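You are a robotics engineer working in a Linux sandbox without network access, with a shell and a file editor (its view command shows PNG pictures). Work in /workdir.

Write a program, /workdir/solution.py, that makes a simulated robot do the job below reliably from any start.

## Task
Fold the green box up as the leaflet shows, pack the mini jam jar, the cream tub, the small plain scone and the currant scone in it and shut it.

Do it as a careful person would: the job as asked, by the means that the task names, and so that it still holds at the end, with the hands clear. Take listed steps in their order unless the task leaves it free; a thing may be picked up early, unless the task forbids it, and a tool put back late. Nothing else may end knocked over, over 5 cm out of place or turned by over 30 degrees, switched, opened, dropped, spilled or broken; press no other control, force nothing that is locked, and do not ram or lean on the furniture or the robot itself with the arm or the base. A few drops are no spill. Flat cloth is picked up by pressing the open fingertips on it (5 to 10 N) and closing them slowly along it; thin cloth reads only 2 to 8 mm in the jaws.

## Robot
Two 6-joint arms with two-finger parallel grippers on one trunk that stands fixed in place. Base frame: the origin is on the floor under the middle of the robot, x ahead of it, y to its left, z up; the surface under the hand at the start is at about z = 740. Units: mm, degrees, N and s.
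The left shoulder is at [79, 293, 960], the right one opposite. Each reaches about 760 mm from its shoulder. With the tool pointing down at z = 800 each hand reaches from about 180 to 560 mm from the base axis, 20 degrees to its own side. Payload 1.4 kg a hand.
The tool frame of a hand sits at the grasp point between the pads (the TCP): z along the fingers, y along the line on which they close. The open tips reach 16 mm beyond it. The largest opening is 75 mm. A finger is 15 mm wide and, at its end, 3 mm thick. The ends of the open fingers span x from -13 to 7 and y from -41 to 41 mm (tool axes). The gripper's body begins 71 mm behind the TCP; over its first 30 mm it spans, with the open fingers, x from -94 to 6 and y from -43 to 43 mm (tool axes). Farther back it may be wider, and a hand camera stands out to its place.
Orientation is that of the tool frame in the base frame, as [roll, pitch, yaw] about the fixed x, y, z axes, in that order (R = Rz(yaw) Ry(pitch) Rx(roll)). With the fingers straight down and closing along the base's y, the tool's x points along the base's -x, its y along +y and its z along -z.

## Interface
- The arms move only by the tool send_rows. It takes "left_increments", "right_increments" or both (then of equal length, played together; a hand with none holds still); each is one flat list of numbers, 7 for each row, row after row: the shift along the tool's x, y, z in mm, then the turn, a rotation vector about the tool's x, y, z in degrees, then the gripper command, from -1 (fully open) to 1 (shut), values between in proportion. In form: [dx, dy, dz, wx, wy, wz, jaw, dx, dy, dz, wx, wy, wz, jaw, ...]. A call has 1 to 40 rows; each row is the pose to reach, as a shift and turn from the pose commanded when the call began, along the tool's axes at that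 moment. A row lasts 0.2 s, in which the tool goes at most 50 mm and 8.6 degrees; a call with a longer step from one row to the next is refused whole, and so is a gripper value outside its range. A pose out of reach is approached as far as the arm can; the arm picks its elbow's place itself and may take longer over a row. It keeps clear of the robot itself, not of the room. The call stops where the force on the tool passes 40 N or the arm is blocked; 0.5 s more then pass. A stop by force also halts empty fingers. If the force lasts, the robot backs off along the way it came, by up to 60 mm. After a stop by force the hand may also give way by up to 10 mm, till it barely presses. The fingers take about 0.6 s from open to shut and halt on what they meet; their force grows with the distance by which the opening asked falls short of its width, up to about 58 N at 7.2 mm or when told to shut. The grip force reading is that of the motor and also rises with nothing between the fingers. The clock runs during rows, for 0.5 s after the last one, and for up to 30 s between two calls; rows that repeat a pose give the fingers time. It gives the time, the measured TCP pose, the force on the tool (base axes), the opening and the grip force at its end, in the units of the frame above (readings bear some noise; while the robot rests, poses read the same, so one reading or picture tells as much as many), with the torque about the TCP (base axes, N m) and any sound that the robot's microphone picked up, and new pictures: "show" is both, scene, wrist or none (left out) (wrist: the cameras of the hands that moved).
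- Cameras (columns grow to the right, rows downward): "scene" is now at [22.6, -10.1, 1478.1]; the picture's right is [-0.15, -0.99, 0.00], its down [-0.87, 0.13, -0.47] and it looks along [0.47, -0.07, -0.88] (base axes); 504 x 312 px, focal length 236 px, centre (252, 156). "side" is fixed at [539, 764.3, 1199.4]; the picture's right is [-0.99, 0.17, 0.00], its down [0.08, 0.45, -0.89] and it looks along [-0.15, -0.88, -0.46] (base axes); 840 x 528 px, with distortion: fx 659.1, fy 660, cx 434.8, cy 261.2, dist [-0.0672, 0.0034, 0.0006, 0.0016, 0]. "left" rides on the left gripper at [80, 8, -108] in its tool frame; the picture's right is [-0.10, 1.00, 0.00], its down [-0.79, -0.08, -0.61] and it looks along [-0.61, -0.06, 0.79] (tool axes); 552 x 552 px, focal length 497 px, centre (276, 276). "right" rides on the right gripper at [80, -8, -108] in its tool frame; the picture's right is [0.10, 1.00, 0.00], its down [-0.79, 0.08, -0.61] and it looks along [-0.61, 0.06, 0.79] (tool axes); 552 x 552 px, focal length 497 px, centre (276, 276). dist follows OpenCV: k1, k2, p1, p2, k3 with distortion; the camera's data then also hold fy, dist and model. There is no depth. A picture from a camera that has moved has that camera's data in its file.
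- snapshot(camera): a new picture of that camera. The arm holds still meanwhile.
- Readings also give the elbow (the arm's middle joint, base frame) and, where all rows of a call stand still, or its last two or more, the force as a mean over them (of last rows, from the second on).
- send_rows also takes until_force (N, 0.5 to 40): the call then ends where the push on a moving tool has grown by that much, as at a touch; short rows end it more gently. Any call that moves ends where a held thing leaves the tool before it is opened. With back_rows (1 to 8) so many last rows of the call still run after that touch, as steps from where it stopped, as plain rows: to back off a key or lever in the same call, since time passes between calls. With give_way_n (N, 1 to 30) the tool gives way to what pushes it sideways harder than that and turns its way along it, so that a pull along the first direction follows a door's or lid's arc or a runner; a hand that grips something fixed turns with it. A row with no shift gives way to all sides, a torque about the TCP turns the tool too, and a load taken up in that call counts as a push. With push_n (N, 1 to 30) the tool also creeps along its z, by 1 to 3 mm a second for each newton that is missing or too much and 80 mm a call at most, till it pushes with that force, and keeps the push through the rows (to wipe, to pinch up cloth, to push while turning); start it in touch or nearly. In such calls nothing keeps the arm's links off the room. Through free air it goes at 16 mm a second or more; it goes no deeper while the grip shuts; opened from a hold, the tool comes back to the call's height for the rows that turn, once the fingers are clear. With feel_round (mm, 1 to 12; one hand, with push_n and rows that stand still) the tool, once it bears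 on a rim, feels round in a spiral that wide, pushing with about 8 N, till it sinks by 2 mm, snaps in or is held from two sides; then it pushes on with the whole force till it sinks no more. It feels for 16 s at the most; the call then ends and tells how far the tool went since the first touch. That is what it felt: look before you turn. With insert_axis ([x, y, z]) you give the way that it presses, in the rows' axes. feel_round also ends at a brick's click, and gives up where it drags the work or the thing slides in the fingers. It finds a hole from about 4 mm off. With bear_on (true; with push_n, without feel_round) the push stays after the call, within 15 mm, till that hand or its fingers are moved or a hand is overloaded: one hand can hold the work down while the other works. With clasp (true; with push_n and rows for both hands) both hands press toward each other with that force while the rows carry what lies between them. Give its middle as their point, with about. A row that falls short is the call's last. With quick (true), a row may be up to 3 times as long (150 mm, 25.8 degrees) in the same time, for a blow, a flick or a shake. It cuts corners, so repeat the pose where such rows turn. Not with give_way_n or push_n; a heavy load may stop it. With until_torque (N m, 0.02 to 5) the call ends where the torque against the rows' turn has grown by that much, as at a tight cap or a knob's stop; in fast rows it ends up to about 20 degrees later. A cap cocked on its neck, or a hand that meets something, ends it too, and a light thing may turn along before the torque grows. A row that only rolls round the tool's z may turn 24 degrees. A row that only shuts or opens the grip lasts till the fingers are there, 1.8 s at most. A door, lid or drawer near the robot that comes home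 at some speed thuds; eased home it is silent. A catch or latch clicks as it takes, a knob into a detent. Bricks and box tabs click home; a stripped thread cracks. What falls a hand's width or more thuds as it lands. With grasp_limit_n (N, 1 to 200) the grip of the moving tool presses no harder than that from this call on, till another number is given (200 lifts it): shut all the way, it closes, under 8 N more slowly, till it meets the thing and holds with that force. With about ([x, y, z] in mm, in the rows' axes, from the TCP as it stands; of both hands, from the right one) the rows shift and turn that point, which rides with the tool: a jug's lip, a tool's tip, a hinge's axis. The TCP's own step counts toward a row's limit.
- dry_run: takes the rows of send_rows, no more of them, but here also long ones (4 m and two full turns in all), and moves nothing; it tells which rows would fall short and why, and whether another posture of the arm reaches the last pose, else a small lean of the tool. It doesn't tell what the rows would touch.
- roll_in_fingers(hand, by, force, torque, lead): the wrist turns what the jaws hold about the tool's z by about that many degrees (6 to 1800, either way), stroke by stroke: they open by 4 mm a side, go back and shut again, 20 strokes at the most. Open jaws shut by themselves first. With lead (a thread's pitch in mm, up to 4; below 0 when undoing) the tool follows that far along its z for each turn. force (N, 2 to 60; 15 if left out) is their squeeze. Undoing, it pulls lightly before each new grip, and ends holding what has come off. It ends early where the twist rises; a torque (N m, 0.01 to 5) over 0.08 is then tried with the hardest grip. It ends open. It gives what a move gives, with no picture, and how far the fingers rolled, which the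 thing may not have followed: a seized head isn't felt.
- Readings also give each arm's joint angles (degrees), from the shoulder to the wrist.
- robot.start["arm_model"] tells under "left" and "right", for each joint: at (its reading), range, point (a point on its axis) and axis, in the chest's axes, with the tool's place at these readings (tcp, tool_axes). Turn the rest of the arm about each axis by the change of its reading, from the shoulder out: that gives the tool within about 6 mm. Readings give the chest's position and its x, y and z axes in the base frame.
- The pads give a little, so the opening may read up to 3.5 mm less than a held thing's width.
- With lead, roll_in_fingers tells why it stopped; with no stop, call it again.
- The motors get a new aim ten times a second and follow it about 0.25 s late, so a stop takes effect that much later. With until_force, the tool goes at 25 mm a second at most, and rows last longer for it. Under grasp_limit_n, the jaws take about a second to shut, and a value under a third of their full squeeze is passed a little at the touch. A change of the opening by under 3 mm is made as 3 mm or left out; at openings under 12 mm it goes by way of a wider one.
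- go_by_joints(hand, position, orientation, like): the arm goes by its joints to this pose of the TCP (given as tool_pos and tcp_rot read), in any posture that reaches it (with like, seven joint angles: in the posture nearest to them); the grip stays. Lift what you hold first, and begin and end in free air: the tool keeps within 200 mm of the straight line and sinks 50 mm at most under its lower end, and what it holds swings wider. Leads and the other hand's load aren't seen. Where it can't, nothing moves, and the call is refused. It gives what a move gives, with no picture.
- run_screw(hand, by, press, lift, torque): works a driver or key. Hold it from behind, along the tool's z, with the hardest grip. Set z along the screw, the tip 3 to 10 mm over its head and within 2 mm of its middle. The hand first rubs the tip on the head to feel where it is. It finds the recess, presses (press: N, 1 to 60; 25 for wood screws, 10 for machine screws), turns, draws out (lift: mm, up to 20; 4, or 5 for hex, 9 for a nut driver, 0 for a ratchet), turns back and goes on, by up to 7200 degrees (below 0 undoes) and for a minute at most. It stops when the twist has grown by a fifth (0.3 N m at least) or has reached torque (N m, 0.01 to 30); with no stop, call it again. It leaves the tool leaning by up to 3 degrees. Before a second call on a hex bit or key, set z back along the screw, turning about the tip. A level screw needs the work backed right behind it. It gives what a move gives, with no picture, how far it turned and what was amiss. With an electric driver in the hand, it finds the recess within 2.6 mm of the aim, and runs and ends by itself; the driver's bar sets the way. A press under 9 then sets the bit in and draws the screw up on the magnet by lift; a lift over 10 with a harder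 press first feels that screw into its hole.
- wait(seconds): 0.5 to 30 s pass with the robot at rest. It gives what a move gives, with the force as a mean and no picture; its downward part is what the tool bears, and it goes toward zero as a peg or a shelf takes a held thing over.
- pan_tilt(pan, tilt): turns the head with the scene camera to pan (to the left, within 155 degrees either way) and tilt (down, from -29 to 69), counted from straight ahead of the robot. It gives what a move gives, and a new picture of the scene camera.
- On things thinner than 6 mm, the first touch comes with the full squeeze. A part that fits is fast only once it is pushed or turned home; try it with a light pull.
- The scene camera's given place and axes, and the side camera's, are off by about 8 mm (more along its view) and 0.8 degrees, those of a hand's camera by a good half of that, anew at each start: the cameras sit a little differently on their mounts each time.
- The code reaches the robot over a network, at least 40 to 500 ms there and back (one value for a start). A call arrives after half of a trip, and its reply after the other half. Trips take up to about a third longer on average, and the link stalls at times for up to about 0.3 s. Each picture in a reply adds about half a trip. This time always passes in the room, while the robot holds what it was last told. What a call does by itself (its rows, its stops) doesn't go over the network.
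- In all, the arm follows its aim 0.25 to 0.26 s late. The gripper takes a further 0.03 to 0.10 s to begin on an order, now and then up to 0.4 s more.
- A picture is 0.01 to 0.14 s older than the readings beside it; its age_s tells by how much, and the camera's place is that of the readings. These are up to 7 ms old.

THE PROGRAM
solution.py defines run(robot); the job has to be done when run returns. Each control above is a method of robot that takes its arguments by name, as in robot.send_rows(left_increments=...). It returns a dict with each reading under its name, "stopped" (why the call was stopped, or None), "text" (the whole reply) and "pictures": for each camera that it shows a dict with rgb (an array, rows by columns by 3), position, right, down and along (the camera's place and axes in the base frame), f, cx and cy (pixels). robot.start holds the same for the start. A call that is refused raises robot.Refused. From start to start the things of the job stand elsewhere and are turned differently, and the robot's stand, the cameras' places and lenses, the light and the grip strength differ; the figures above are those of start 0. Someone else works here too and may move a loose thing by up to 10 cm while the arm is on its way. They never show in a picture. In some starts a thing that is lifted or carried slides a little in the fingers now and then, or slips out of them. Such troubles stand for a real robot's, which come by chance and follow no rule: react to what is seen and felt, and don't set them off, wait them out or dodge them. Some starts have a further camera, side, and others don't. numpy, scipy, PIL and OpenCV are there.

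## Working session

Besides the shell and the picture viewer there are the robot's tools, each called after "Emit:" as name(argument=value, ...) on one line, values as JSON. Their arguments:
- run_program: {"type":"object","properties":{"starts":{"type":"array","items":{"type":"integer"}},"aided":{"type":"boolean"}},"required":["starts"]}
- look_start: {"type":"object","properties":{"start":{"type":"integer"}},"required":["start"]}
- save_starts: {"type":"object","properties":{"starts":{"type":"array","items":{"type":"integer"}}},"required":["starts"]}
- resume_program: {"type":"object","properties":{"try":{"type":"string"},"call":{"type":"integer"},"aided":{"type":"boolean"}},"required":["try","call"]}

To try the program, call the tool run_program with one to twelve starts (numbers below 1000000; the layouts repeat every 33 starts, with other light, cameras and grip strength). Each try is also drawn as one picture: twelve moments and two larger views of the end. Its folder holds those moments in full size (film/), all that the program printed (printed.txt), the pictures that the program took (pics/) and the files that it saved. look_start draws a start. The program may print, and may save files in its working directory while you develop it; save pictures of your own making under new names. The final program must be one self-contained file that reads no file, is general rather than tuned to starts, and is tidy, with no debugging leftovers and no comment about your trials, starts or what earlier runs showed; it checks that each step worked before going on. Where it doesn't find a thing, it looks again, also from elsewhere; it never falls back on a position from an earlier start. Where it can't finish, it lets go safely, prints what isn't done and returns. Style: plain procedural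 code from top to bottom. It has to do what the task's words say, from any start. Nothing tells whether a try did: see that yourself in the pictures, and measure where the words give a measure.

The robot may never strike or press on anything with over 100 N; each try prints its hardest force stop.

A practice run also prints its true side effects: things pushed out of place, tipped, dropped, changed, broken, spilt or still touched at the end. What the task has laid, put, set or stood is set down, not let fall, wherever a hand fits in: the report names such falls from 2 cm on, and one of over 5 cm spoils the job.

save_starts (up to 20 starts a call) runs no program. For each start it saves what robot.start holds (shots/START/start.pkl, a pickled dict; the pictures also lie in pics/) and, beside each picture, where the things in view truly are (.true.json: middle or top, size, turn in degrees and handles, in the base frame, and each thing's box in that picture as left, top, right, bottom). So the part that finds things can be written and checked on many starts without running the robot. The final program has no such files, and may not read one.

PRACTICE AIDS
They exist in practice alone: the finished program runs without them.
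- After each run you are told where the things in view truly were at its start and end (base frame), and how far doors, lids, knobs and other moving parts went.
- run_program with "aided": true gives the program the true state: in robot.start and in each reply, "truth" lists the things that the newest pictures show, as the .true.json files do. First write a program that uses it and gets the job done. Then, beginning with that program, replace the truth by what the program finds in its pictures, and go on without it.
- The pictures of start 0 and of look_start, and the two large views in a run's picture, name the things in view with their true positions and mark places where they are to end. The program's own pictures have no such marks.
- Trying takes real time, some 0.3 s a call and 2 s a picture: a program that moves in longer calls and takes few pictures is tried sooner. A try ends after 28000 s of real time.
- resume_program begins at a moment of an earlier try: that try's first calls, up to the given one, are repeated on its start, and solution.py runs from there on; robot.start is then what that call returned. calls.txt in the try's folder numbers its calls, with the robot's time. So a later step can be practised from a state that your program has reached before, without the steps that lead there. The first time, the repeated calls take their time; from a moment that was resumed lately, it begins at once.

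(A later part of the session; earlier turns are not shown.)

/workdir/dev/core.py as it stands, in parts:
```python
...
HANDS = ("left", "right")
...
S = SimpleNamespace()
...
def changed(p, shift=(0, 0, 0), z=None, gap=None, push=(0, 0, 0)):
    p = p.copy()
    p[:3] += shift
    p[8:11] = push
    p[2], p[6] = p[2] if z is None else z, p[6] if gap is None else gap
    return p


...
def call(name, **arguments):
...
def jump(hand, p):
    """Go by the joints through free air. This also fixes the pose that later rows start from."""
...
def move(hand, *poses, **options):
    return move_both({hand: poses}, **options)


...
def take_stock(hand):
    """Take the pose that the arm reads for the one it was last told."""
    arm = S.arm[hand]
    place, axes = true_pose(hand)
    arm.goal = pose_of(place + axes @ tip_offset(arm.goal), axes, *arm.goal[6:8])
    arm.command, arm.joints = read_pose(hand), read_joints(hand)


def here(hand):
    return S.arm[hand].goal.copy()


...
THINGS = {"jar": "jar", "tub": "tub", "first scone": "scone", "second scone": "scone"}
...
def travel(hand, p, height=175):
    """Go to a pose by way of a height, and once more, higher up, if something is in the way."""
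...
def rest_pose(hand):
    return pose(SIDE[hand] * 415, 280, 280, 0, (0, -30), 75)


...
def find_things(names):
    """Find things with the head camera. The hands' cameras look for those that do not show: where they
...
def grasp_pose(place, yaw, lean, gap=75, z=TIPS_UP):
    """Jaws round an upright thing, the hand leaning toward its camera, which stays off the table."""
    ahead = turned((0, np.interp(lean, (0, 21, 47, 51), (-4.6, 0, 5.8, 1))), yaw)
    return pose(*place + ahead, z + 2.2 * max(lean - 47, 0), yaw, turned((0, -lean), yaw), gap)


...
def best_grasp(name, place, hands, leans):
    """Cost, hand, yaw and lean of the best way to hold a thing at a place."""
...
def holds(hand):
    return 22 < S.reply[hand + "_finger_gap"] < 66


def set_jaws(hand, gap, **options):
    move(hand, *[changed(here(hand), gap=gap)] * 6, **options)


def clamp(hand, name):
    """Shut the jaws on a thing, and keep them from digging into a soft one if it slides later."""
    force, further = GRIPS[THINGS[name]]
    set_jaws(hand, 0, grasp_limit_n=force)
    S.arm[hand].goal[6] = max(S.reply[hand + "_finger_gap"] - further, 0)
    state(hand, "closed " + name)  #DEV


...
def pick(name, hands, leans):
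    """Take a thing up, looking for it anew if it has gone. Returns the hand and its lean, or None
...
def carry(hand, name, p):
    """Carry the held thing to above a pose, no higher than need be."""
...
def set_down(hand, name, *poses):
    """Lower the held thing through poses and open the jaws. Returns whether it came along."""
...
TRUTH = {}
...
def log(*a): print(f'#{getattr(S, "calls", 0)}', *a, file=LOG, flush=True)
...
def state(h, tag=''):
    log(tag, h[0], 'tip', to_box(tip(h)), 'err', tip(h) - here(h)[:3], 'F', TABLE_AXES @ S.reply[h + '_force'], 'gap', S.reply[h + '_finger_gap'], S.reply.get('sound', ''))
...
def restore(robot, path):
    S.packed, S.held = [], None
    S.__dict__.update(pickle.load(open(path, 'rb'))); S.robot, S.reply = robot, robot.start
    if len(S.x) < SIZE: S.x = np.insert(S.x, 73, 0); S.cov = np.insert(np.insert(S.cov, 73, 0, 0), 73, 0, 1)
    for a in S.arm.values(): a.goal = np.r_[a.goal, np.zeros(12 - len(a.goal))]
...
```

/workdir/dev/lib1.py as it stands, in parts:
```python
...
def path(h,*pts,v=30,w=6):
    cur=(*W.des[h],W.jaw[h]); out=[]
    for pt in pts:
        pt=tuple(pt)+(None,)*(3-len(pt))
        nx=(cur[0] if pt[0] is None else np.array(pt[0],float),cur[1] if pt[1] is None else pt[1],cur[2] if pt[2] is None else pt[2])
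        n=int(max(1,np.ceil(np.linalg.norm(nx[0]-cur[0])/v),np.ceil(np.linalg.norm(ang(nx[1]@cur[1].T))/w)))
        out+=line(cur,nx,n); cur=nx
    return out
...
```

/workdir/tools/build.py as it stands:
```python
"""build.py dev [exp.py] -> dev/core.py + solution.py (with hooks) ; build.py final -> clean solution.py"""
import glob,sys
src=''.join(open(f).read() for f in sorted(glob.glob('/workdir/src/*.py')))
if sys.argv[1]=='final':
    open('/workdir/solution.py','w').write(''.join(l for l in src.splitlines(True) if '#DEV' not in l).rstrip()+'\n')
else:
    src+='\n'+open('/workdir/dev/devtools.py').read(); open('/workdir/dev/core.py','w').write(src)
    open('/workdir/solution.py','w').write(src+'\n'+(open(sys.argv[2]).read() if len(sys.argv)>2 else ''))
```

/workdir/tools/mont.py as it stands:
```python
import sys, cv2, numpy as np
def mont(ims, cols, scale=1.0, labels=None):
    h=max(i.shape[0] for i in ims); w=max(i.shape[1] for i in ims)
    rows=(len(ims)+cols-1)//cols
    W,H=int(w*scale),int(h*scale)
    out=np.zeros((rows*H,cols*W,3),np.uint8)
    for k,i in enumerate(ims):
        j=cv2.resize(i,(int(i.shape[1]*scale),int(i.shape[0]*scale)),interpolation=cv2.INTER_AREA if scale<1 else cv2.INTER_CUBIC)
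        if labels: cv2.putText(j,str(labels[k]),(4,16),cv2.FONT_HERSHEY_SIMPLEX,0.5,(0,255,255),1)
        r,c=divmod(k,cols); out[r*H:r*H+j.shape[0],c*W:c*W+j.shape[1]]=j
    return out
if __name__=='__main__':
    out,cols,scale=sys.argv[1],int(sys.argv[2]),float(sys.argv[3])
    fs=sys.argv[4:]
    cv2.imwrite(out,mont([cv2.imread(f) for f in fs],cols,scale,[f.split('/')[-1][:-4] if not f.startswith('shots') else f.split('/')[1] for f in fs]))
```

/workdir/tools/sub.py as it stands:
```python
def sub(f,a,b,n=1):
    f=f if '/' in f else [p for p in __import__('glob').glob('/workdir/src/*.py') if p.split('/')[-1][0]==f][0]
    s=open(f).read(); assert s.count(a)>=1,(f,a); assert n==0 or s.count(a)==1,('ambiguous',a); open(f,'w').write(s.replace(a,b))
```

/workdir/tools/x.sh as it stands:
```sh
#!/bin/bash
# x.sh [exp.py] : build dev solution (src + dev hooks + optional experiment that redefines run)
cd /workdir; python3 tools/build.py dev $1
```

```bash
cd /workdir && cat > exp/e22.py <<'EOF'
def reading():
    w = call('wait', seconds=0.5)
    return f"{S.reply['left_finger_gap']}/{S.reply['left_grasp_force']}"
def run(robot):
    restore(robot, '/workdir/runs/107_start683/cal.pkl')
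    name, hand = 'first scone', 'left'
    for h in HANDS: take_stock(h)
    S.arm[hand].goal[6] = g = 35.9
    jump(hand, here(hand))
    log('start', reading(), here(hand).round())
    place = np.array([-330., 624])
    p = grasp_pose(place, 3, 22)
    far = grasp_pose(np.array([-300., 400]), 3, 22)
    out = []
    for q in (changed(far, z=66), changed(far, z=24), changed(far, z=12)):
        move(hand, changed(q, gap=g), step=22, spin=5); out.append(reading())
    log(out)
    set_jaws(hand, 59, grasp_limit_n=200); move(hand, changed(here(hand), z=60), step=20)
    for limit in (1, 2, 3, 1, 2, 3, 1, 2, 3, 2, 2, 2, 3, 3, 4, 4, 4):
        call('snapshot', camera='left')
        c = [t['centre'] for n, t in TRUTH.items() if 'plain' in n]
        p = grasp_pose(np.array([-300., 400]), 3, 22)
        move(hand, changed(p, z=58), step=12); move(hand, p, step=12)
        set_jaws(hand, 0, grasp_limit_n=limit)
        out = [f"{S.reply['left_finger_gap']}/{S.reply['left_grasp_force']}"]
        g = max(S.reply['left_finger_gap'] - 2.5, 0)
        for q in (changed(p, z=58), changed(p, (60, 120, 0), z=66), changed(p, z=24), changed(p, z=11)):
            move(hand, changed(q, gap=g), step=22, spin=5)
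            out.append(f"{S.reply['left_finger_gap']}/{S.reply['left_grasp_force']}")
        log(limit, out, c)
        set_jaws(hand, 59, grasp_limit_n=200); move(hand, changed(here(hand), z=60, gap=75), step=20)
EOF
tools/x.sh exp/e22.py
```

```text
(no output)
```

Emit:
resume_program(try="107_start683", call=71, aided=true)

```text
start 683: the program ran to its end; ended at 607 s after 180 calls; force stops 0; side effects: tea plain broken; picture: runs/111_start683/film.png
truly, at the start (base frame, mm): green box middle [444.0, 213.0, 742.0], turned -59.0 degrees; mini jam jar middle [505.0, -182.0, 761.0], turned 75.0 degrees; green box inside top [447.0, 215.0, 743.0], turned -59.0 degrees; cream tub middle [433.0, -154.0, 757.0], turned -9.0 degrees; small plain scone middle [620.0, 322.0, 761.0], turned -52.0 degrees; currant scone middle [627.0, 425.0, 761.0], turned 0.0 degrees; green box left front ear middle [299.0, 275.0, 741.0], turned to 0.0 degrees (shut 90.0, open 0.0); green box left outer wall middle [374.0, 331.0, 742.0], turned to 0.0 degrees (shut 90.0, open 0.0); green box left wall top middle [356.0, 362.0, 742.0], turned to -0.0 degrees (shut 90.0, open 0.0); green box left inner wall middle [337.0, 393.0, 742.0], turned to 0.0 degrees (shut 90.0, open 0.0); green box front wall middle [362.0, 165.0, 741.0], turned to 0.0 degrees (shut 90.0, open 0.0); green box left back ear middle [459.0, 370.0, 742.0], turned to 0.0 degrees (shut 90.0, open 0.0); green box right front ear middle [428.0, 56.0, 742.0], turned to -0.0 degrees (shut 90.0, open 0.0); green box back wall middle [525.0, 261.0, 741.0], turned to -0.0 degrees (shut 90.0, open 0.0); striped candy cane middle [399.0, 534.0, 786.0], turned -90.0 degrees; green box left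 lid wing middle [546.0, 409.0, 741.0], turned to 0.0 degrees (shut 90.0, open 0.0)
truly, at the end (base frame, mm): green box middle [444.0, 213.0, 741.0], turned -59.0 degrees; mini jam jar middle [628.0, -238.0, 761.0], turned 67.0 degrees; green box inside top [447.0, 215.0, 743.0], turned -59.0 degrees; cream tub middle [519.0, -368.0, 757.0], turned -37.0 degrees; small plain scone middle [394.0, 293.0, 761.0], turned -50.0 degrees; currant scone middle [627.0, 425.0, 761.0], turned 0.0 degrees; green box left outer wall middle [374.0, 331.0, 741.0], turned to 0.0 degrees (shut 90.0, open 0.0); green box left wall top middle [356.0, 362.0, 742.0], turned to 0.0 degrees (shut 90.0, open 0.0); green box left back ear middle [459.0, 370.0, 742.0], turned to 0.0 degrees (shut 90.0, open 0.0); green box left front ear middle [298.0, 275.0, 742.0], turned to 0.0 degrees (shut 90.0, open 0.0); green box left inner wall middle [337.0, 393.0, 742.0], turned to -0.0 degrees (shut 90.0, open 0.0); green box back wall middle [525.0, 261.0, 741.0], turned to 0.0 degrees (shut 90.0, open 0.0); green box front wall middle [362.0, 165.0, 742.0], turned to 0.0 degrees (shut 90.0, open 0.0); green box left lid wing middle [546.0, 409.0, 742.0], turned to 0.0 degrees (shut 90.0, open 0.0); green box lid middle [605.0, 309.0, 741.0], turned to -0.0 degrees (shut 90.0, open 0.0); green box right outer wall middle [513.0, 96.0, 741.0], turned to -0.0 degrees (shut 90.0, open 0.0)
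truly, parts that move: green box left front ear turns from 90 (shut) to 0 (open) degrees: 0 at the start, 0 to 0 on the way, 0 at the end; green box left outer wall turns from 90 (shut) to 0 (open) degrees: 0 at the start, 0 to 0 on the way, 0 at the end; green box left wall top turns from 90 (shut) to 0 (open) degrees: -0 at the start, -0 to -0 on the way, 0 at the end; green box left inner wall turns from 90 (shut) to 0 (open) degrees: 0 at the start, 0 to 0 on the way, -0 at the end; green box front wall turns from 90 (shut) to 0 (open) degrees: 0 at the start, 0 to 0 on the way, 0 at the end; green box left back ear turns from 90 (shut) to 0 (open) degrees: 0 at the start, 0 to 0 on the way, 0 at the end; green box right front ear turns from 90 (shut) to 0 (open) degrees: -0 at the start, -0 to -0 on the way, -0 at the end; green box back wall turns from 90 (shut) to 0 (open) degrees: -0 at the start, -0 to -0 on the way, 0 at the end
```

```bash
cd /workdir && cat runs/111_start683/log.txt | cut -c1-200
```

```text
#33 start 38.4/6.1 [-328.  624.   53.    3.    1.  -21.   36.    0.    0.    0.    0.    0.]
#39 ['37.2/6.7', '37.2/6.0', '37.2/6.2']
#49 1 ['45.1/0.5', '45.1/0.4', '45.1/0.4', '45.1/0.4', '45.1/0.4'] [[400.0, 293.0, 761.0]]
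#59 2 ['40.1/2.8', '40.1/3.9', '40.1/3.2', '40.1/3.4', '40.1/3.4'] [[401.0, 295.0, 761.0]]
#69 3 ['41.5/1.9', '41.5/2.4', '41.5/1.8', '41.5/1.9', '41.5/2.3'] [[403.0, 296.0, 761.0]]
#79 1 ['40.8/2.9', '40.8/2.2', '40.8/2.4', '40.8/3.2', '40.8/2.3'] [[400.0, 295.0, 761.0]]
#89 2 ['41.3/2.0', '41.3/2.0', '41.3/1.5', '41.3/2.4', '41.3/1.7'] [[398.0, 294.0, 761.0]]
#99 3 ['40.3/3.3', '40.3/3.4', '40.3/3.3', '40.3/2.8', '40.3/3.0'] [[399.0, 293.0, 761.0]]
#109 1 ['40.8/2.7', '40.8/2.2', '40.8/2.4', '40.8/2.0', '40.8/2.3'] [[400.0, 293.0, 761.0]]
#119 2 ['41.3/1.8', '41.3/2.2', '41.3/1.5', '41.3/1.9', '41.3/2.0'] [[399.0, 294.0, 761.0]]
#129 3 ['38.2/5.3', '38.2/5.3', '38.2/4.8', '38.2/5.0', '38.2/5.0'] [[398.0, 293.0, 761.0]]
#139 2 ['39.6/16.9', '37.7/0.1', '37.7/0.1', '37.4/0.6', '37.4/0.3'] [[400.0, 293.0, 761.0]]
#149 2 ['36.2/2.5', '36.2/3.1', '36.2/3.1', '36.2/2.8', '36.2/2.8'] [[389.0, 293.0, 761.0]]
#159 2 ['37.0/2.9', '37.0/2.5', '37.0/2.7', '37.0/2.8', '37.0/3.1'] [[389.0, 293.0, 761.0]]
#169 3 ['37.7/3.4', '37.7/2.3', '37.7/2.4', '37.7/1.9', '37.7/2.9'] [[390.0, 293.0, 761.0]]
#179 3 ['37.2/2.6', '37.2/2.9', '37.2/3.0', '37.2/2.8', '37.2/3.1'] [[392.0, 292.0, 761.0]]
#189 4 ['37.0/2.6', '37.0/2.6', '37.0/2.8', '37.0/2.6', '37.0/2.9'] [[392.0, 292.0, 761.0]]
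#199 4 ['37.0/3.7', '37.0/2.4', '37.0/3.2', '37.0/3.1', '37.0/2.8'] [[393.0, 293.0, 761.0]]
#209 4 ['34.3/6.9', '34.3/7.0', '34.3/6.7', '34.3/7.2', '34.3/6.9'] [[393.0, 292.0, 761.0]]
```

```bash
cd /workdir && sed -n 120,145p runs/111_start683/calls.txt | tr '\n' ';'; cat > exp/e22.py <<'EOF'
def rd():
    return f"{S.reply['left_finger_gap']}/{S.reply['left_grasp_force']}"
def run(robot):
    restore(robot, '/workdir/runs/107_start683/cal.pkl')
    name, hand = 'first scone', 'left'
    for h in HANDS: take_stock(h)
    S.arm[hand].goal[6] = 75
    jump(hand, here(hand))
    for key, n in (('plain', 14), ('currant', 14)):
      for k in range(n):
        limit = (200, 5)[k % 2]
        call('snapshot', camera='left')
        c = [t['centre'] for n, t in TRUTH.items() if key in n]
        if k == 0: c = [dict(plain=(620, 322), currant=(627, 425))[key]]
        lean = 22 if key == 'plain' else 32
        p = grasp_pose(np.array([-c[0][1] - 8., c[0][0] + 4.]), 3, lean)
        travel(hand, changed(p, z=58), 70); move(hand, p, step=12)
        out = []
        for gaps in ((60, 50, 50, 47, 47, 44, 44), (41, 41, 41)):
            move(hand, *[changed(p, gap=g) for g in gaps], grasp_limit_n=limit); out.append(rd())
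        for q in (changed(p, z=58), changed(p, (0, -120, 0), z=66), changed(p, z=24), changed(p, z=12)):
            move(hand, changed(q, gap=41), step=22, spin=5)
            out.append(rd())
        log(key, limit, out, c)
        set_jaws(hand, 59, grasp_limit_n=200); move(hand, changed(here(hand), z=60, gap=75), step=20)
EOF
tools/x.sh exp/e22.py
```

```text
120 287.0 s send_rows;121 289.3 s send_rows;122 289.8 s snapshot;123 291.3 s send_rows;124 293.1 s send_rows;125 297.4 s send_rows;126 299.7 s send_rows;127 303.5 s send_rows;128 307.5 s send_rows;129 308.8 s send_rows;130 311.2 s send_rows;131 313.4 s send_rows;132 314.0 s snapshot;133 315.4 s send_rows;134 317.2 s send_rows;135 321.4 s send_rows;136 323.7 s send_rows;137 327.6 s send_rows;138 331.5 s send_rows;139 332.7 s send_rows;140 335.1 s send_rows;141 337.3 s send_rows;142 337.8 s snapshot;143 339.4 s send_rows;144 341.3 s send_rows;145 346.0 s send_rows;
```

Emit:
resume_program(try="107_start683", call=62, aided=true)

```text
start 683: the program ran to its end; ended at 873 s after 322 calls; force stops 0; side effects: tea plain broken; tea fruit broken; picture: runs/112_start683/film.png
truly, at the start (base frame, mm): green box middle [444.0, 213.0, 742.0], turned -59.0 degrees; mini jam jar middle [505.0, -182.0, 761.0], turned 75.0 degrees; green box inside top [447.0, 215.0, 743.0], turned -59.0 degrees; cream tub middle [433.0, -154.0, 757.0], turned -9.0 degrees; small plain scone middle [620.0, 322.0, 761.0], turned -52.0 degrees; currant scone middle [627.0, 425.0, 761.0], turned 0.0 degrees; green box left front ear middle [299.0, 275.0, 741.0], turned to 0.0 degrees (shut 90.0, open 0.0); green box left outer wall middle [374.0, 331.0, 742.0], turned to 0.0 degrees (shut 90.0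, open 0.0); green box left wall top middle [356.0, 362.0, 742.0], turned to -0.0 degrees (shut 90.0, open 0.0); green box left inner wall middle [337.0, 393.0, 742.0], turned to 0.0 degrees (shut 90.0, open 0.0); green box front wall middle [362.0, 165.0, 741.0], turned to 0.0 degrees (shut 90.0, open 0.0); green box left back ear middle [459.0, 370.0, 742.0], turned to 0.0 degrees (shut 90.0, open 0.0); green box right front ear middle [428.0, 56.0, 742.0], turned to -0.0 degrees (shut 90.0, open 0.0); green box back wall middle [525.0, 261.0, 741.0], turned to -0.0 degrees (shut 90.0, open 0.0); striped candy cane middle [399.0, 534.0, 786.0], turned -90.0 degrees; green box left lid wing middle [546.0, 409.0, 741.0], turned to 0.0 degrees (shut 90.0, open 0.0)
truly, at the end (base frame, mm): green box middle [444.0, 210.0, 742.0], turned -60.0 degrees; mini jam jar middle [628.0, -238.0, 761.0], turned 67.0 degrees; green box inside top [448.0, 212.0, 743.0], turned -60.0 degrees; cream tub middle [519.0, -368.0, 757.0], turned -37.0 degrees; small plain scone middle [658.0, 308.0, 761.0], turned -53.0 degrees; currant scone middle [631.0, 430.0, 760.0], turned -23.0 degrees; green box left lid wing middle [548.0, 405.0, 742.0], turned to 0.2 degrees (shut 90.0, open 0.0); green box tuck flap middle [683.0, 349.0, 741.0], turned to 0.0 degrees (shut 90.0, open 0.0); green box lid middle [606.0, 304.0, 741.0], turned to 0.0 degrees (shut 90.0, open 0.0); gingerbread chimney middle [499.0, 537.0, 784.0], turned -90.0 degrees; doorway gable middle [599.0, 620.0, 815.0], turned -90.0 degrees; green box left back ear middle [461.0, 367.0, 742.0], turned to 0.0 degrees (shut 90.0, open 0.0); gingerbread roof panel middle [549.0, 620.0, 798.0], turned -90.0 degrees; green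 box back wall middle [526.0, 257.0, 742.0], turned to -0.0 degrees (shut 90.0, open 0.0); pointed fir biscuit middle [449.0, 572.0, 791.0], turned -90.0 degrees; green box right lid wing middle [665.0, 204.0, 742.0], turned to 0.2 degrees (shut 90.0, open 0.0)
truly, parts that move: green box left front ear turns from 90 (shut) to 0 (open) degrees: 0 at the start, 0 to 0 on the way, 0 at the end; green box left outer wall turns from 90 (shut) to 0 (open) degrees: 0 at the start, -0.1 to 0 on the way, 0 at the end; green box left wall top turns from 90 (shut) to 0 (open) degrees: -0 at the start, -0 to -0 on the way, -0 at the end; green box left inner wall turns from 90 (shut) to 0 (open) degrees: 0 at the start, 0 to 0 on the way, -0 at the end; green box front wall turns from 90 (shut) to 0 (open) degrees: 0 at the start, 0 to 0 on the way, 0 at the end; green box left back ear turns from 90 (shut) to 0 (open) degrees: 0 at the start, 0 to 0 on the way, 0 at the end; green box right front ear turns from 90 (shut) to 0 (open) degrees: -0 at the start, -0 to -0 on the way, -0 at the end; green box back wall turns from 90 (shut) to 0 (open) degrees: -0 at the start, -0.5 to -0 on the way, -0 at the end
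```

```bash
cd /workdir && cat runs/112_start683/log.txt | cut -c1-200
```

```text
#41 plain 200 ['43.9/1.1', '39.8/4.0', '39.8/3.9', '39.8/4.1', '39.8/4.5', '39.8/4.0'] [(620, 322)]
#47 EXTRA {'stopped in row 7 (left hand)': 'the held thing left the tool; the commanded pose is now the measured one'}
#47 STOP <module>/run stopped in row 7 (left hand): the held thing left the tool; the commanded pose is now the measured one []
#49 EXTRA {'stopped in row 3 (left hand)': 'the held thing left the tool; the commanded pose is now the measured one'}
#49 STOP <module>/run stopped in row 3 (left hand): the held thing left the tool; the commanded pose is now the measured one []
#54 plain 5 ['42.7/1.8', '41.5/0.1', '41.3/0.1', '41.3/0.0', '41.3/0.1', '41.5/1.4'] [[620.0, 320.0, 761.0]]
#61 EXTRA {'stopped in row 3 (left hand)': 'the held thing left the tool; the commanded pose is now the measured one'}
#61 STOP <module>/run stopped in row 3 (left hand): the held thing left the tool; the commanded pose is now the measured one []
#66 plain 200 ['44.4/0.7', '39.6/1.0', '39.6/1.7', '39.6/0.8', '39.6/1.2', '39.6/1.3'] [[639.0, 319.0, 761.0]]
#77 plain 5 ['42.7/0.2', '39.8/0.9', '39.8/0.6', '39.8/1.2', '39.8/0.8', '39.8/1.4'] [[637.0, 319.0, 761.0]]
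#84 EXTRA {'stopped in row 3 (left hand)': 'the held thing left the tool; the commanded pose is now the measured one'}
#84 STOP <module>/run stopped in row 3 (left hand): the held thing left the tool; the commanded pose is now the measured one []
#89 plain 200 ['43.9/0.1', '39.4/1.8', '39.4/1.3', '39.4/1.2', '39.4/1.4', '39.4/2.2'] [[637.0, 317.0, 761.0]]
#96 EXTRA {'stopped in row 3 (left hand)': 'the held thing left the tool; the commanded pose is now the measured one'}
#96 STOP <module>/run stopped in row 3 (left hand): the held thing left the tool; the commanded pose is now the measured one []
#101 plain 5 ['44.2/0.1', '40.8/0.6', '40.8/0.3', '40.8/0.9', '40.8/0.7', '40.8/0.8'] [[638.0, 316.0, 761.0]]
#112 plain 200 ['44.4/0.1', '39.4/1.6', '39.4/1.1', '39.4/0.7', '39.4/1.1', '39.6/1.1'] [[638.0, 315.0, 761.0]]
#123 plain 5 ['43.2/0.1', '40.6/0.8', '40.6/0.4', '40.6/0.4', '40.6/1.1', '40.6/0.0'] [[636.0, 314.0, 761.0]]
#130 EXTRA {'stopped in row 3 (left hand)': 'the held thing left the tool; the commanded pose is now the measured one'}
#130 STOP <module>/run stopped in row 3 (left hand): the held thing left the tool; the commanded pose is now the measured one []
#135 plain 200 ['44.4/0.1', '39.4/1.3', '39.4/0.8', '39.4/0.9', '39.4/1.0', '39.4/0.7'] [[635.0, 312.0, 761.0]]
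#146 plain 5 ['43.4/0.7', '39.6/0.8', '39.6/0.2', '39.6/0.9', '39.6/0.9', '39.6/1.2'] [[636.0, 310.0, 761.0]]
#157 plain 200 ['44.4/0.0', '39.1/1.1', '41.3/0.0', '41.3/0.0', '41.5/0.5', '41.0/2.1'] [[635.0, 309.0, 761.0]]
#168 plain 5 ['43.0/0.5', '42.0/0.2', '41.3/0.6', '41.3/0.8', '41.3/0.1', '41.3/0.7'] [[653.0, 309.0, 761.0]]
#179 plain 200 ['44.2/0.1', '42.2/0.0', '41.3/0.1', '41.3/0.1', '41.0/0.9', '41.0/0.6'] [[650.0, 309.0, 761.0]]
#182 BEND left 5 [-317.   665.2   58.     3.     1.2  -22. ]
#183 BEND left 4 [-317.   665.2   46.5    3.     1.2  -22. ]
#186 BEND left 4 [-317.   665.2   46.5    3.     1.2  -22. ]
#190 plain 5 ['44.2/0.0', '41.3/0.8', '41.3/1.2', '41.3/0.3', '41.3/0.4', '41.3/1.1'] [[661.0, 309.0, 761.0]]
#191 BEND left 4 [-317.   665.2   48.     3.     1.2  -22. ]
#196 EXTRA {'stopped in row 7 (left hand)': 'the held thing left the tool; the commanded pose is now the measured one'}
#196 STOP <module>/run stopped in row 7 (left hand): the held thing left the tool; the commanded pose is now the measured one []
#202 currant 200 ['43.9/1.6', '40.1/4.1', '40.1/3.9', '40.1/4.2', '40.1/4.5', '40.1/4.8'] [(627, 425)]
#208 EXTRA {'stopped in row 7 (left hand)': 'the held thing left the tool; the commanded pose is now the measured one'}
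#208 STOP <module>/run stopped in row 7 (left hand): the held thing left the tool; the commanded pose is now the measured one []
#210 EXTRA {'stopped in row 3 (left hand)': 'the held thing left the tool; the commanded pose is now the measured one'}
#210 STOP <module>/run stopped in row 3 (left hand): the held thing left the tool; the commanded pose is now the measured one []
#215 currant 5 ['43.4/1.4', '41.3/3.8', '41.3/3.0', '41.3/2.9', '41.3/2.9', '41.3/2.9'] [[625.0, 426.0, 760.0]]
#221 EXTRA {'stopped in row 7 (left hand)': 'the held thing left the tool; the commanded pose is now the measured one'}
#221 STOP <module>/run stopped in row 7 (left hand): the held thing left the tool; the commanded pose is now the measured one []
#227 currant 200 ['43.7/0.4', '39.4/3.4', '39.4/3.5', '39.4/3.3', '39.4/3.7', '39.4/3.4'] [[626.0, 427.0, 760.0]]
#233 EXTRA {'stopped in row 7 (left hand)': 'the held thing left the tool; the commanded pose is now the measured one'}
#233 STOP <module>/run stopped in row 7 (left hand): the held thing left the tool; the commanded pose is now the measured one []
#235 EXTRA {'stopped in row 2 (left hand)': 'the held thing left the tool; the commanded pose is now the measured one'}
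#235 STOP <module>/run stopped in row 2 (left hand): the held thing left the tool; the commanded pose is now the measured one []
#240 currant 5 ['44.4/0.1', '39.4/4.4', '39.4/3.8', '39.4/4.1', '39.4/4.6', '41.3/0.0'] [[625.0, 428.0, 760.0]]
#251 currant 200 ['43.7/0.7', '40.1/3.6', '39.6/2.0', '39.6/2.1', '39.6/1.3', '39.6/1.9'] [[625.0, 428.0, 760.0]]
#262 currant 5 ['43.9/0.1', '39.8/1.3', '39.8/1.2', '39.8/1.5', '39.8/1.2', '39.8/1.8'] [[623.0, 429.0, 760.0]]
#273 currant 200 ['43.9/0.3', '40.8/1.4', '40.8/1.0', '40.8/0.8', '40.8/1.1', '40.8/1.2'] [[625.0, 430.0, 760.0]]
#284 currant 5 ['43.7/0.3', '41.0/0.7', '41.0/1.0', '41.0/1.5', '41.0/0.8', '41.0/0.6'] [[624.0, 431.0, 760.0]]
#295 currant 200 ['43.9/0.1', '41.5/0.8', '40.8/0.9', '40.8/0.8', '40.8/0.7', '40.8/0.9'] [[623.0, 433.0, 760.0]]
#306 currant 5 ['43.9/0.3', '40.3/1.3', '40.3/1.5', '40.3/1.7', '40.3/1.8', '40.3/1.2'] [[627.0, 433.0, 760.0]]
#317 currant 200 ['44.4/0.3', '41.3/0.6', '41.3/1.2', '41.3/0.5', '41.3/1.3', '41.3/1.0'] [[627.0, 433.0, 760.0]]
#328 currant 5 ['43.4/0.1', '40.1/6.3', '40.8/1.1', '40.8/1.0', '40.8/0.8', '40.8/1.1'] [[627.0, 433.0, 760.0]]
#339 currant 200 ['44.4/0.8', '42.5/6.9', '39.6/2.4', '39.6/1.8', '39.6/1.9', '39.6/2.7'] [[632.0, 433.0, 760.0]]
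#346 EXTRA {'stopped in row 3 (left hand)': 'the held thing left the tool; the commanded pose is now the measured one'}
#346 STOP <module>/run stopped in row 3 (left hand): the held thing left the tool; the commanded pose is now the measured one []
#351 currant 5 ['43.4/0.8', '38.9/36.8', '41.3/0.6', '41.3/0.6', '41.3/0.8', '41.3/1.0'] [[631.0, 431.0, 760.0]]
```

```bash
cd /workdir && cat > /tmp/ed.py <<'EOF'
import sys
sys.path.insert(0,'tools')
from sub import sub
sub('f', '''# For each kind of thing: the force of the grip, and how much further the jaws may close once they have it.
GRIPS = {"jar": (20, 75), "tub": (10, 75), "scone": (4, 2.5)}
''', '''# The force of the grip for each kind of thing. The jaws pass it by some newtons, and a scone dents at 7.
GRIPS = {"jar": 20, "tub": 10, "scone": 2}
''')
sub('f', '''def clamp(hand, name):
    """Shut the jaws on a thing, and keep them from digging into a soft one if it slides later."""
    force, further = GRIPS[THINGS[name]]
    set_jaws(hand, 0, grasp_limit_n=force)
    S.arm[hand].goal[6] = max(S.reply[hand + "_finger_gap"] - further, 0)
    state(hand, "closed " + name)  #DEV


def bring(hand, name, *poses, step=22):
    """Take the held thing through poses. Returns whether it is still in the jaws."""
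    if holds(hand):
        gap = here(hand)[6]
        move(hand, *[changed(p, gap=gap) for p in poses], step=step, spin=5)
        if S.reply[hand + "_finger_gap"] < gap + 0.6:
            clamp(hand, name)
    return holds(hand)
''', '''def bring(hand, *poses, step=22):
    """Take the held thing through poses. Returns whether it is still in the jaws."""
    if holds(hand):
        move(hand, *[changed(p, gap=0) for p in poses], step=step, spin=5)
    return holds(hand)
''')
sub('f', '''        clamp(hand, name)
        if bring(hand, name, changed(p, z=58), step=12):
''', '''        set_jaws(hand, 0, grasp_limit_n=GRIPS[THINGS[name]])
        state(hand, f"closed {name} {S.reply[hand + '_grasp_force']}")  #DEV
        if bring(hand, changed(p, z=58), step=12):
''')
sub('f', '    return bring(hand, name, *poses)', '    return bring(hand, *poses)')
sub('f', '    bring(hand, name, *poses[:-1], changed', '    bring(hand, *poses[:-1], changed')
sub('f', 'arrived = bring(hand, name, changed', 'arrived = bring(hand, changed')
sub('h', '    bring(hand, name, beside, over)', '    bring(hand, beside, over)')
sub('f', '''state(hand, "put " + name)''', '''state(hand, f"put {name} {S.reply[hand + '_grasp_force']}")''')
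EOF
python3 /tmp/ed.py; cat > exp/e22.py <<'EOF'
def run(robot):
    restore(robot, '/workdir/runs/107_start683/cal.pkl')
    for h in HANDS: take_stock(h)
    S.arm['left'].goal[6] = 75
    for h in HANDS: jump(h, rest_pose(h))
    find_things(THINGS)
    spots = {'first scone': [(-250, 400), (-330, 600)], 'second scone': [(-400, 380), (-420, 560)]}
    for k in range(40):
        name = list(spots)[k % 2]
        place = np.array(spots[name][k // 2 % 2], float)
        got = pick(name, ['left'], (22, 44)[k // 4 % 2:][:1]) or pick(name, ['left'], (47,))
        hand, lean = got
        p = grasp_pose(place, best_grasp(name, place, [hand], [lean])[2], lean)
        carry(hand, name, p)
        if set_down(hand, name, p): S.things[name] = place
        else: find_things([name])
EOF
tools/x.sh exp/e22.py
```

```text
(no output)
```

Emit:
resume_program(try="107_start683", call=62, aided=true)

```text
start 683: the program crashed; ended at 293 s after 71 calls; force stops 0; side effects: none; picture: runs/113_start683/film.png
truly, at the start (base frame, mm): green box middle [444.0, 213.0, 742.0], turned -59.0 degrees; mini jam jar middle [505.0, -182.0, 761.0], turned 75.0 degrees; green box inside top [447.0, 215.0, 743.0], turned -59.0 degrees; cream tub middle [433.0, -154.0, 757.0], turned -9.0 degrees; small plain scone middle [620.0, 322.0, 761.0], turned -52.0 degrees; currant scone middle [627.0, 425.0, 761.0], turned 0.0 degrees; green box left front ear middle [299.0, 275.0, 741.0], turned to 0.0 degrees (shut 90.0, open 0.0); green box left outer wall middle [374.0, 331.0, 742.0], turned to 0.0 degrees (shut 90.0, open 0.0); green box left wall top middle [356.0, 362.0, 742.0], turned to -0.0 degrees (shut 90.0, open 0.0); green box left inner wall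 middle [337.0, 393.0, 742.0], turned to 0.0 degrees (shut 90.0, open 0.0); green box front wall middle [362.0, 165.0, 741.0], turned to 0.0 degrees (shut 90.0, open 0.0); green box left back ear middle [459.0, 370.0, 742.0], turned to 0.0 degrees (shut 90.0, open 0.0); green box right front ear middle [428.0, 56.0, 742.0], turned to -0.0 degrees (shut 90.0, open 0.0); green box back wall middle [525.0, 261.0, 741.0], turned to -0.0 degrees (shut 90.0, open 0.0); striped candy cane middle [399.0, 534.0, 786.0], turned -90.0 degrees; green box left lid wing middle [546.0, 409.0, 741.0], turned to 0.0 degrees (shut 90.0, open 0.0)
truly, at the end (base frame, mm): green box middle [444.0, 213.0, 741.0], turned -59.0 degrees; mini jam jar middle [628.0, -238.0, 761.0], turned 67.0 degrees; green box inside top [447.0, 215.0, 743.0], turned -59.0 degrees; cream tub middle [519.0, -368.0, 757.0], turned -37.0 degrees; small plain scone middle [398.0, 244.0, 761.0], turned -64.0 degrees; currant scone middle [378.0, 393.0, 761.0], turned 4.0 degrees; striped candy cane middle [399.0, 534.0, 786.0], turned -90.0 degrees; green box left inner wall middle [337.0, 393.0, 742.0], turned to 0.0 degrees (shut 90.0, open 0.0); green box left wall top middle [356.0, 362.0, 741.0], turned to -0.0 degrees (shut 90.0, open 0.0); green box left outer wall middle [374.0, 331.0, 741.0], turned to -0.0 degrees (shut 90.0, open 0.0); green box left front ear middle [299.0, 275.0, 742.0], turned to 0.0 degrees (shut 90.0, open 0.0); pointed fir biscuit middle [449.0, 572.0, 791.0], turned -90.0 degrees; green box left back ear middle [459.0, 370.0, 742.0], turned to 0.0 degrees (shut 90.0, open 0.0); gingerbread chimney middle [499.0, 537.0, 784.0], turned -90.0 degrees; gingerbread fence middle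 [399.0, 618.0, 770.0], turned -90.0 degrees; green box front wall middle [362.0, 165.0, 742.0], turned to 0.0 degrees (shut 90.0, open 0.0)
truly, parts that move: green box left front ear turns from 90 (shut) to 0 (open) degrees: 0 at the start, 0 to 0 on the way, 0 at the end; green box left outer wall turns from 90 (shut) to 0 (open) degrees: 0 at the start, 0 to 0 on the way, -0 at the end; green box left wall top turns from 90 (shut) to 0 (open) degrees: -0 at the start, -0 to -0 on the way, -0 at the end; green box left inner wall turns from 90 (shut) to 0 (open) degrees: 0 at the start, 0 to 0 on the way, 0 at the end; green box front wall turns from 90 (shut) to 0 (open) degrees: 0 at the start, 0 to 0 on the way, 0 at the end; green box left back ear turns from 90 (shut) to 0 (open) degrees: 0 at the start, 0 to 0 on the way, 0 at the end; green box right front ear turns from 90 (shut) to 0 (open) degrees: -0 at the start, -0 to -0 on the way, -0 at the end; green box back wall turns from 90 (shut) to 0 (open) degrees: -0 at the start, -0 to -0 on the way, 0 at the end
Traceback (most recent call last):
  File "solution.py", line 2406, in run
    got = pick(name, ['left'], (22, 44)[k // 4 % 2:][:1]) or pick(name, ['left'], (47,))
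          ~~~~^^^^^^^^^^^^^^^^^^^^^^^^^^^^^^^^^^^^^^^^^^^
  File "solution.py", line 1229, in pick
    raise Failed(f"the {name} could not be picked up")
<run_path>.Failed: the first scone could not be picked up
```

```bash
cd /workdir && cat > tools/grips.py <<'EOF'
import sys,glob,re
for pat in sys.argv[1:]:
  for f in sorted(glob.glob(f'/workdir/runs/{pat}_*/log.txt')):
    out=[]
    for l in open(f):
        m=re.search(r'(closed|put) (\w+) scone (\S+) .* gap (\S+)',l)
        if m: out.append((f'| {m[2][0]} ' if m[1]=='closed' else '>')+f'{m[4]}/{m[3]}')
        elif ' STOP ' in l and 'bring' in l: out.append('STOP')
    print(f.split('/')[-2],' '.join(out))
EOF
python3 tools/grips.py 113
```

```text
113_start683 | f 40.8/3.4 >40.8/3.8 | s 42.2/2.2 >42.2/1.8
```

```bash
cd /workdir && grep -v CMP runs/113_start683/log.txt | cut -c1-170 | head -30
```

```text
#34 spotted {'jar': array([225., 624.]), 'tub': array([354., 518.]), 'first scone': array([-333.,  618.]), 'second scone': array([-440.,  629.])} []
#34 grasp first scone 2.8 left 3 22
#37 close first scone [array([2.5, 6.1])] [array([-330.2,  623.8])]
#40 there first scone 0.66 0.66
#42 closed first scone 3.4 l tip [ -0.3 212.3  10.7] err [-0.7 -1.2 -1.3] F [ 1.  -0.2  0.9] gap 40.8 
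#46 put first scone 3.8 l tip [-46.8 -21.7  10.7] err [-0.1 -1.8 -0.3] F [-0.9 -1.   3.6] gap 40.8 
#48 grasp second scone inf left -76 22
#48 grasp second scone 4.6 left 14 47
#50 close second scone [array([5. , 2.7])] [array([-435.3,  631.8])]
#52 there second scone 0.64 0.67
#54 closed second scone 2.2 l tip [-83.4 277.7  14. ] err [ 0.8 -1.4  2. ] F [-0.7 -0.5  2.3] gap 42.2 
#58 put second scone 1.8 l tip [-183.3   46.7   12.8] err [-0.5  1.   1.8] F [ 0.9 -1.6  5.5] gap 42.2 
#60 grasp first scone 1.7 left -8 22
#62 close first scone [array([ 0.4, -3.7])] [array([-249.6,  396.3])]
#64 there first scone 0.13 0.13
#66 spotted {'first scone': array([-252.,  394.])} []
#66 grasp first scone 1.7 left -8 22
#68 close first scone [array([2.4, 2.6])] [array([-250.1,  396.4])]
#70 there first scone 0.13 0.13
#72 spotted {'first scone': array([-252.,  393.])} []
#72 grasp first scone 1.7 left -8 22
#74 close first scone [array([3.2, 3.4])] [array([-249.1,  396.8])]
#76 there first scone 0.13 0.13
#78 spotted {'first scone': array([-253.,  394.])} []
#78 grasp first scone 1.7 left -8 22
#80 close first scone [array([3.4, 3.1])] [array([-249.2,  396.9])]
#82 there first scone 0.13 0.13
#84 spotted {'first scone': array([-253.,  394.])} []
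#84 grasp first scone 1.7 left -8 22
#86 close first scone [array([3.4, 2.4])] [array([-249.4,  396.4])]
```

```bash
cd /workdir && ls runs/113_start683/pics/*left.png | tail -4; rm -f view/a.png; python3 tools/mont.py view/a.png 2 0.8 $(ls runs/113_start683/pics/*left.png | tail -2)
```

```text
runs/113_start683/pics/151_left.png
runs/113_start683/pics/153_left.png
runs/113_start683/pics/157_left.png
runs/113_start683/pics/159_left.png
```

View /workdir/view/a.png

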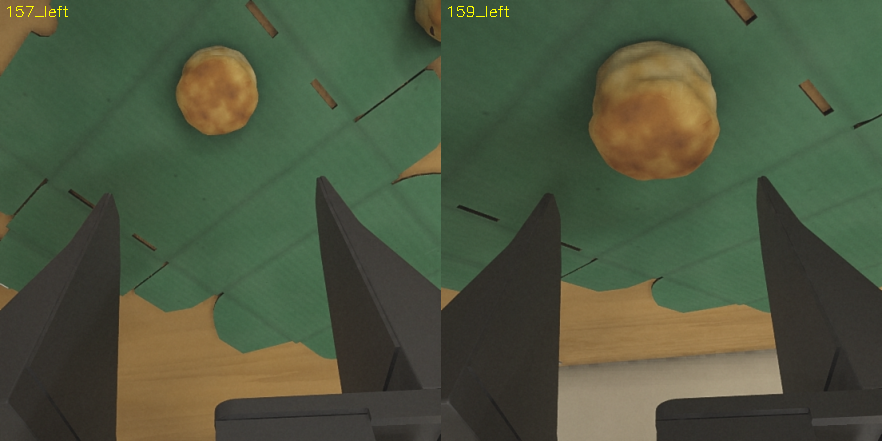

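```bash
cd /workdir && cat dev/bench.py; grep -n "def take" -A32 src/d_see.py; grep -n "def add_colours" -A22 src/d_see.py
```

```text
"""bench.py [override.py] [hand] [scene] : margins of the thing detector on recorded pictures"""
import os; os.environ['OMP_NUM_THREADS']=os.environ['OPENBLAS_NUM_THREADS']='1'
import sys,pickle,types; sys.path.insert(0,'/workdir/dev')
import core as C, data
from core import *
SHOW[0]=False; np.set_printoptions(precision=2)
for a in sys.argv[1:]:
    if a.endswith('.py'): exec(open(a).read(),C.__dict__)
R=pickle.load(open('/workdir/dev/looks.pkl','rb'))
def shot(r):
    s=types.SimpleNamespace(**r); s.rgb=cv2.imread(r['path'])[...,::-1]; s.hidden=np.unpackbits(r['hidden'],axis=1)[:,:s.rgb.shape[1]]; C.add_colours(s); return s
def scores(s,kind,places):
    fit,cl=C.thing_scores(s,kind,places); return fit-(0.8 if s.camera=='scene' else 0.3)*cl
def hand(r):
    s=shot(r); span=14 if r['second'] else 60; st=np.arange(-span-75,span+75,1.5); P=r['place']+np.stack(np.meshgrid(st,st),-1)
    f=[p for p in C.spot_things(s,r["kind"],P,0.05,shyness=.3) if np.linalg.norm(p-r['place'])<40]; sc=scores(s,r['kind'],P); d=np.linalg.norm(P-r['place'],axis=2)
    way=r['place']-s.eye[:2]; el=np.degrees(np.arctan2(s.eye[2]-35,np.linalg.norm(way))); way/=np.linalg.norm(way); e=f[0]-r['place'] if f else np.array([99,99.])
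    return r['kind'],r['second'],el,sc[d<14].max(),e@way,e@way[::-1]*0+np.cross(np.r_[way,0],np.r_[e,0])[2],r['path'][14:]
def scene(k):
    if isinstance(k,dict): s=shot(k); T=[(THINGS[n],p) for n,p in k['things'].items()]; tag=k['path'][14:].replace('/pics','')[:-10]
    else:
        st,T=data.load(k); s=C.take('scene',st['pictures']['scene']); T=[(kind,t['xy']) for n,t in T.items() for kind in KINDS if kind in n]; tag=k
    out=[]
    for kind in os.environ.get('K','jar tub scone').split():
        sc=scores(s,kind,TABLE)
        for p in [p for kk,p in T if kk==kind]:
            d=np.linalg.norm(TABLE-p,axis=2); px=project(s,np.array([[*(p+o),30] for o in ((0,0),(25,0),(-25,0),(0,25),(0,-25))]))
            if sample(s.hidden,px,1).max()==0: out.append((kind,True,float(sc[d<30].max()),tag))
            sc[d<(55 if '097_' in str(tag) else 45)]=0
        out.append((kind,False,float(sc.max()),(tag,*TABLE[np.unravel_index(sc.argmax(),sc.shape)].astype(int).tolist())))
    return out
if __name__=='__main__':
    import multiprocessing as M
    with M.Pool(2) as Pl:
        if 'hand' in sys.argv:
            H=Pl.map(hand,[r for r in R if r['camera']!='scene'])
            for kind in KINDS:
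                for second,lo,hi in ((False,0,91),(True,38,91),(True,0,38)):
                    h=[x for x in H if x[0]==kind and x[1]==second and lo<x[2]<=hi]
                    if not h: continue
                    a=np.array([x[2:6] for x in h]); w=min(h,key=lambda x:x[3])
                    print(f'{kind:5} {"2nd" if second else "1st"} n={len(h):3} el {a[:,0].min():.0f}-{a[:,0].max():.0f} score',np.percentile(a[:,1],(0,10,50)).round(2),'along',np.percentile(a[:,2],(0,10,50,90,100)).round(1),'across',np.percentile(a[:,3],(0,50,100)).round(1),w[-1])
        if 'scene' in sys.argv:
            for name,ks in (('runs',[r for r in R if r['camera']=='scene']),('shots',data.STARTS)):
                O=sum(Pl.map(scene,ks),[])
                for kind in os.environ.get('K','jar tub scone').split():
                    print(name,kind,'true',[(round(o[2],2),o[3]) for o in sorted((o for o in O if o[:2]==(kind,True)),key=lambda o:o[2])[:4]],'\n      false',[(round(o[2],2),o[3]) for o in sorted((o for o in O if o[:2]==(kind,False)),key=lambda o:-o[2])[:3]])
100:def take(camera, picture=None):
101-    """A new picture with its camera, its greenness and what hides parts of it."""
102-    picture = picture or steady_picture(camera)
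103-    shot = SimpleNamespace(camera=camera, rgb=np.asarray(picture["rgb"]), f=picture["f"],
104-                           centre=np.array([picture["cx"], picture["cy"]]), given=given_camera(picture),
105-                           joints=None if camera == "scene" else link_angles(camera))
106-    aim_camera(shot)
107-    shot.hidden = robot_mask(shot)
108-    add_colours(shot)
109-    return shot
110-
111-
112-def cast(eye, directions, frames):
113-    """How many lengths of each direction it is from the eye to each panel's nearer face."""
114-    rotations, shifts = frames
115-    starts = np.einsum("ki,kij->kj", eye - shifts, rotations)[:, None]
116-    ways = directions @ rotations
117-    reach = (np.sign(starts[..., 2]) * CARD / 2 - starts[..., 2]) / (ways[..., 2] + 1e-9)
118-    hit = panel_at(starts + ways * reach[..., None]) == np.arange(len(NAMES))[:, None]
119-    return np.where(hit & (reach > 0), reach, np.inf)
120-
121-
122-def visible_edges(shot, frames):
123-    """The edge points that should show as a border of green: panels, points, pixels, normals."""
124-    rotations, shifts = frames[0][EDGE_PANEL], frames[1][EDGE_PANEL]
125-    middle = np.einsum("nij,nj->ni", rotations, EDGE_POINT) + shifts
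126-    outward = np.einsum("nij,nj->ni", rotations, EDGE_NORMAL)
127-    face = rotations[:, :, 2] * np.sign(np.sum((shot.eye - middle) * rotations[:, :, 2], 1))[:, None]
128-    points = middle + face * CARD / 2
129-    pixels = project(shot, points)
130-    along = project(shot, points + np.cross(face, outward)) - pixels
131-    normals = along[:, ::-1] * (1, -1) / (np.linalg.norm(along, axis=1)[:, None] + 1e-9)
132-    spread = np.sum((project(shot, points + outward) - pixels) * normals, 1)
87:def add_colours(shot):
88-    """How green a picture is, less the camera's colour cast, which shows on the table's wood."""
89-    shot.smooth = cv2.GaussianBlur(shot.rgb.astype(np.float32), (0, 0), 0.7) + 4
90-    red, green, blue = shot.smooth.transpose(2, 0, 1)
91-    pixels = project(shot, np.array([(x, y, 0) for x in range(-400, 400, 8) for y in range(200, 560, 8)]))
92-    wood = sample(np.log(red / green), pixels)[sample(shot.hidden, pixels, 1) == 0]
93-    wood = wood[(wood > 0.1) & (wood < 0.5)]
94-    if len(wood) > 40:
95-        red = red * np.exp(np.clip(0.23 - np.median(wood), -0.18, 0.02))
96-    shot.green = np.log(green / np.maximum(red, 0.9 * blue))
97-    shot.contrast = (green - red) / cv2.GaussianBlur(green, (0, 0), 8)
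98-
99-
100-def take(camera, picture=None):
101-    """A new picture with its camera, its greenness and what hides parts of it."""
102-    picture = picture or steady_picture(camera)
103-    shot = SimpleNamespace(camera=camera, rgb=np.asarray(picture["rgb"]), f=picture["f"],
104-                           centre=np.array([picture["cx"], picture["cy"]]), given=given_camera(picture),
105-                           joints=None if camera == "scene" else link_angles(camera))
106-    aim_camera(shot)
107-    shot.hidden = robot_mask(shot)
108-    add_colours(shot)
109-    return shot
```

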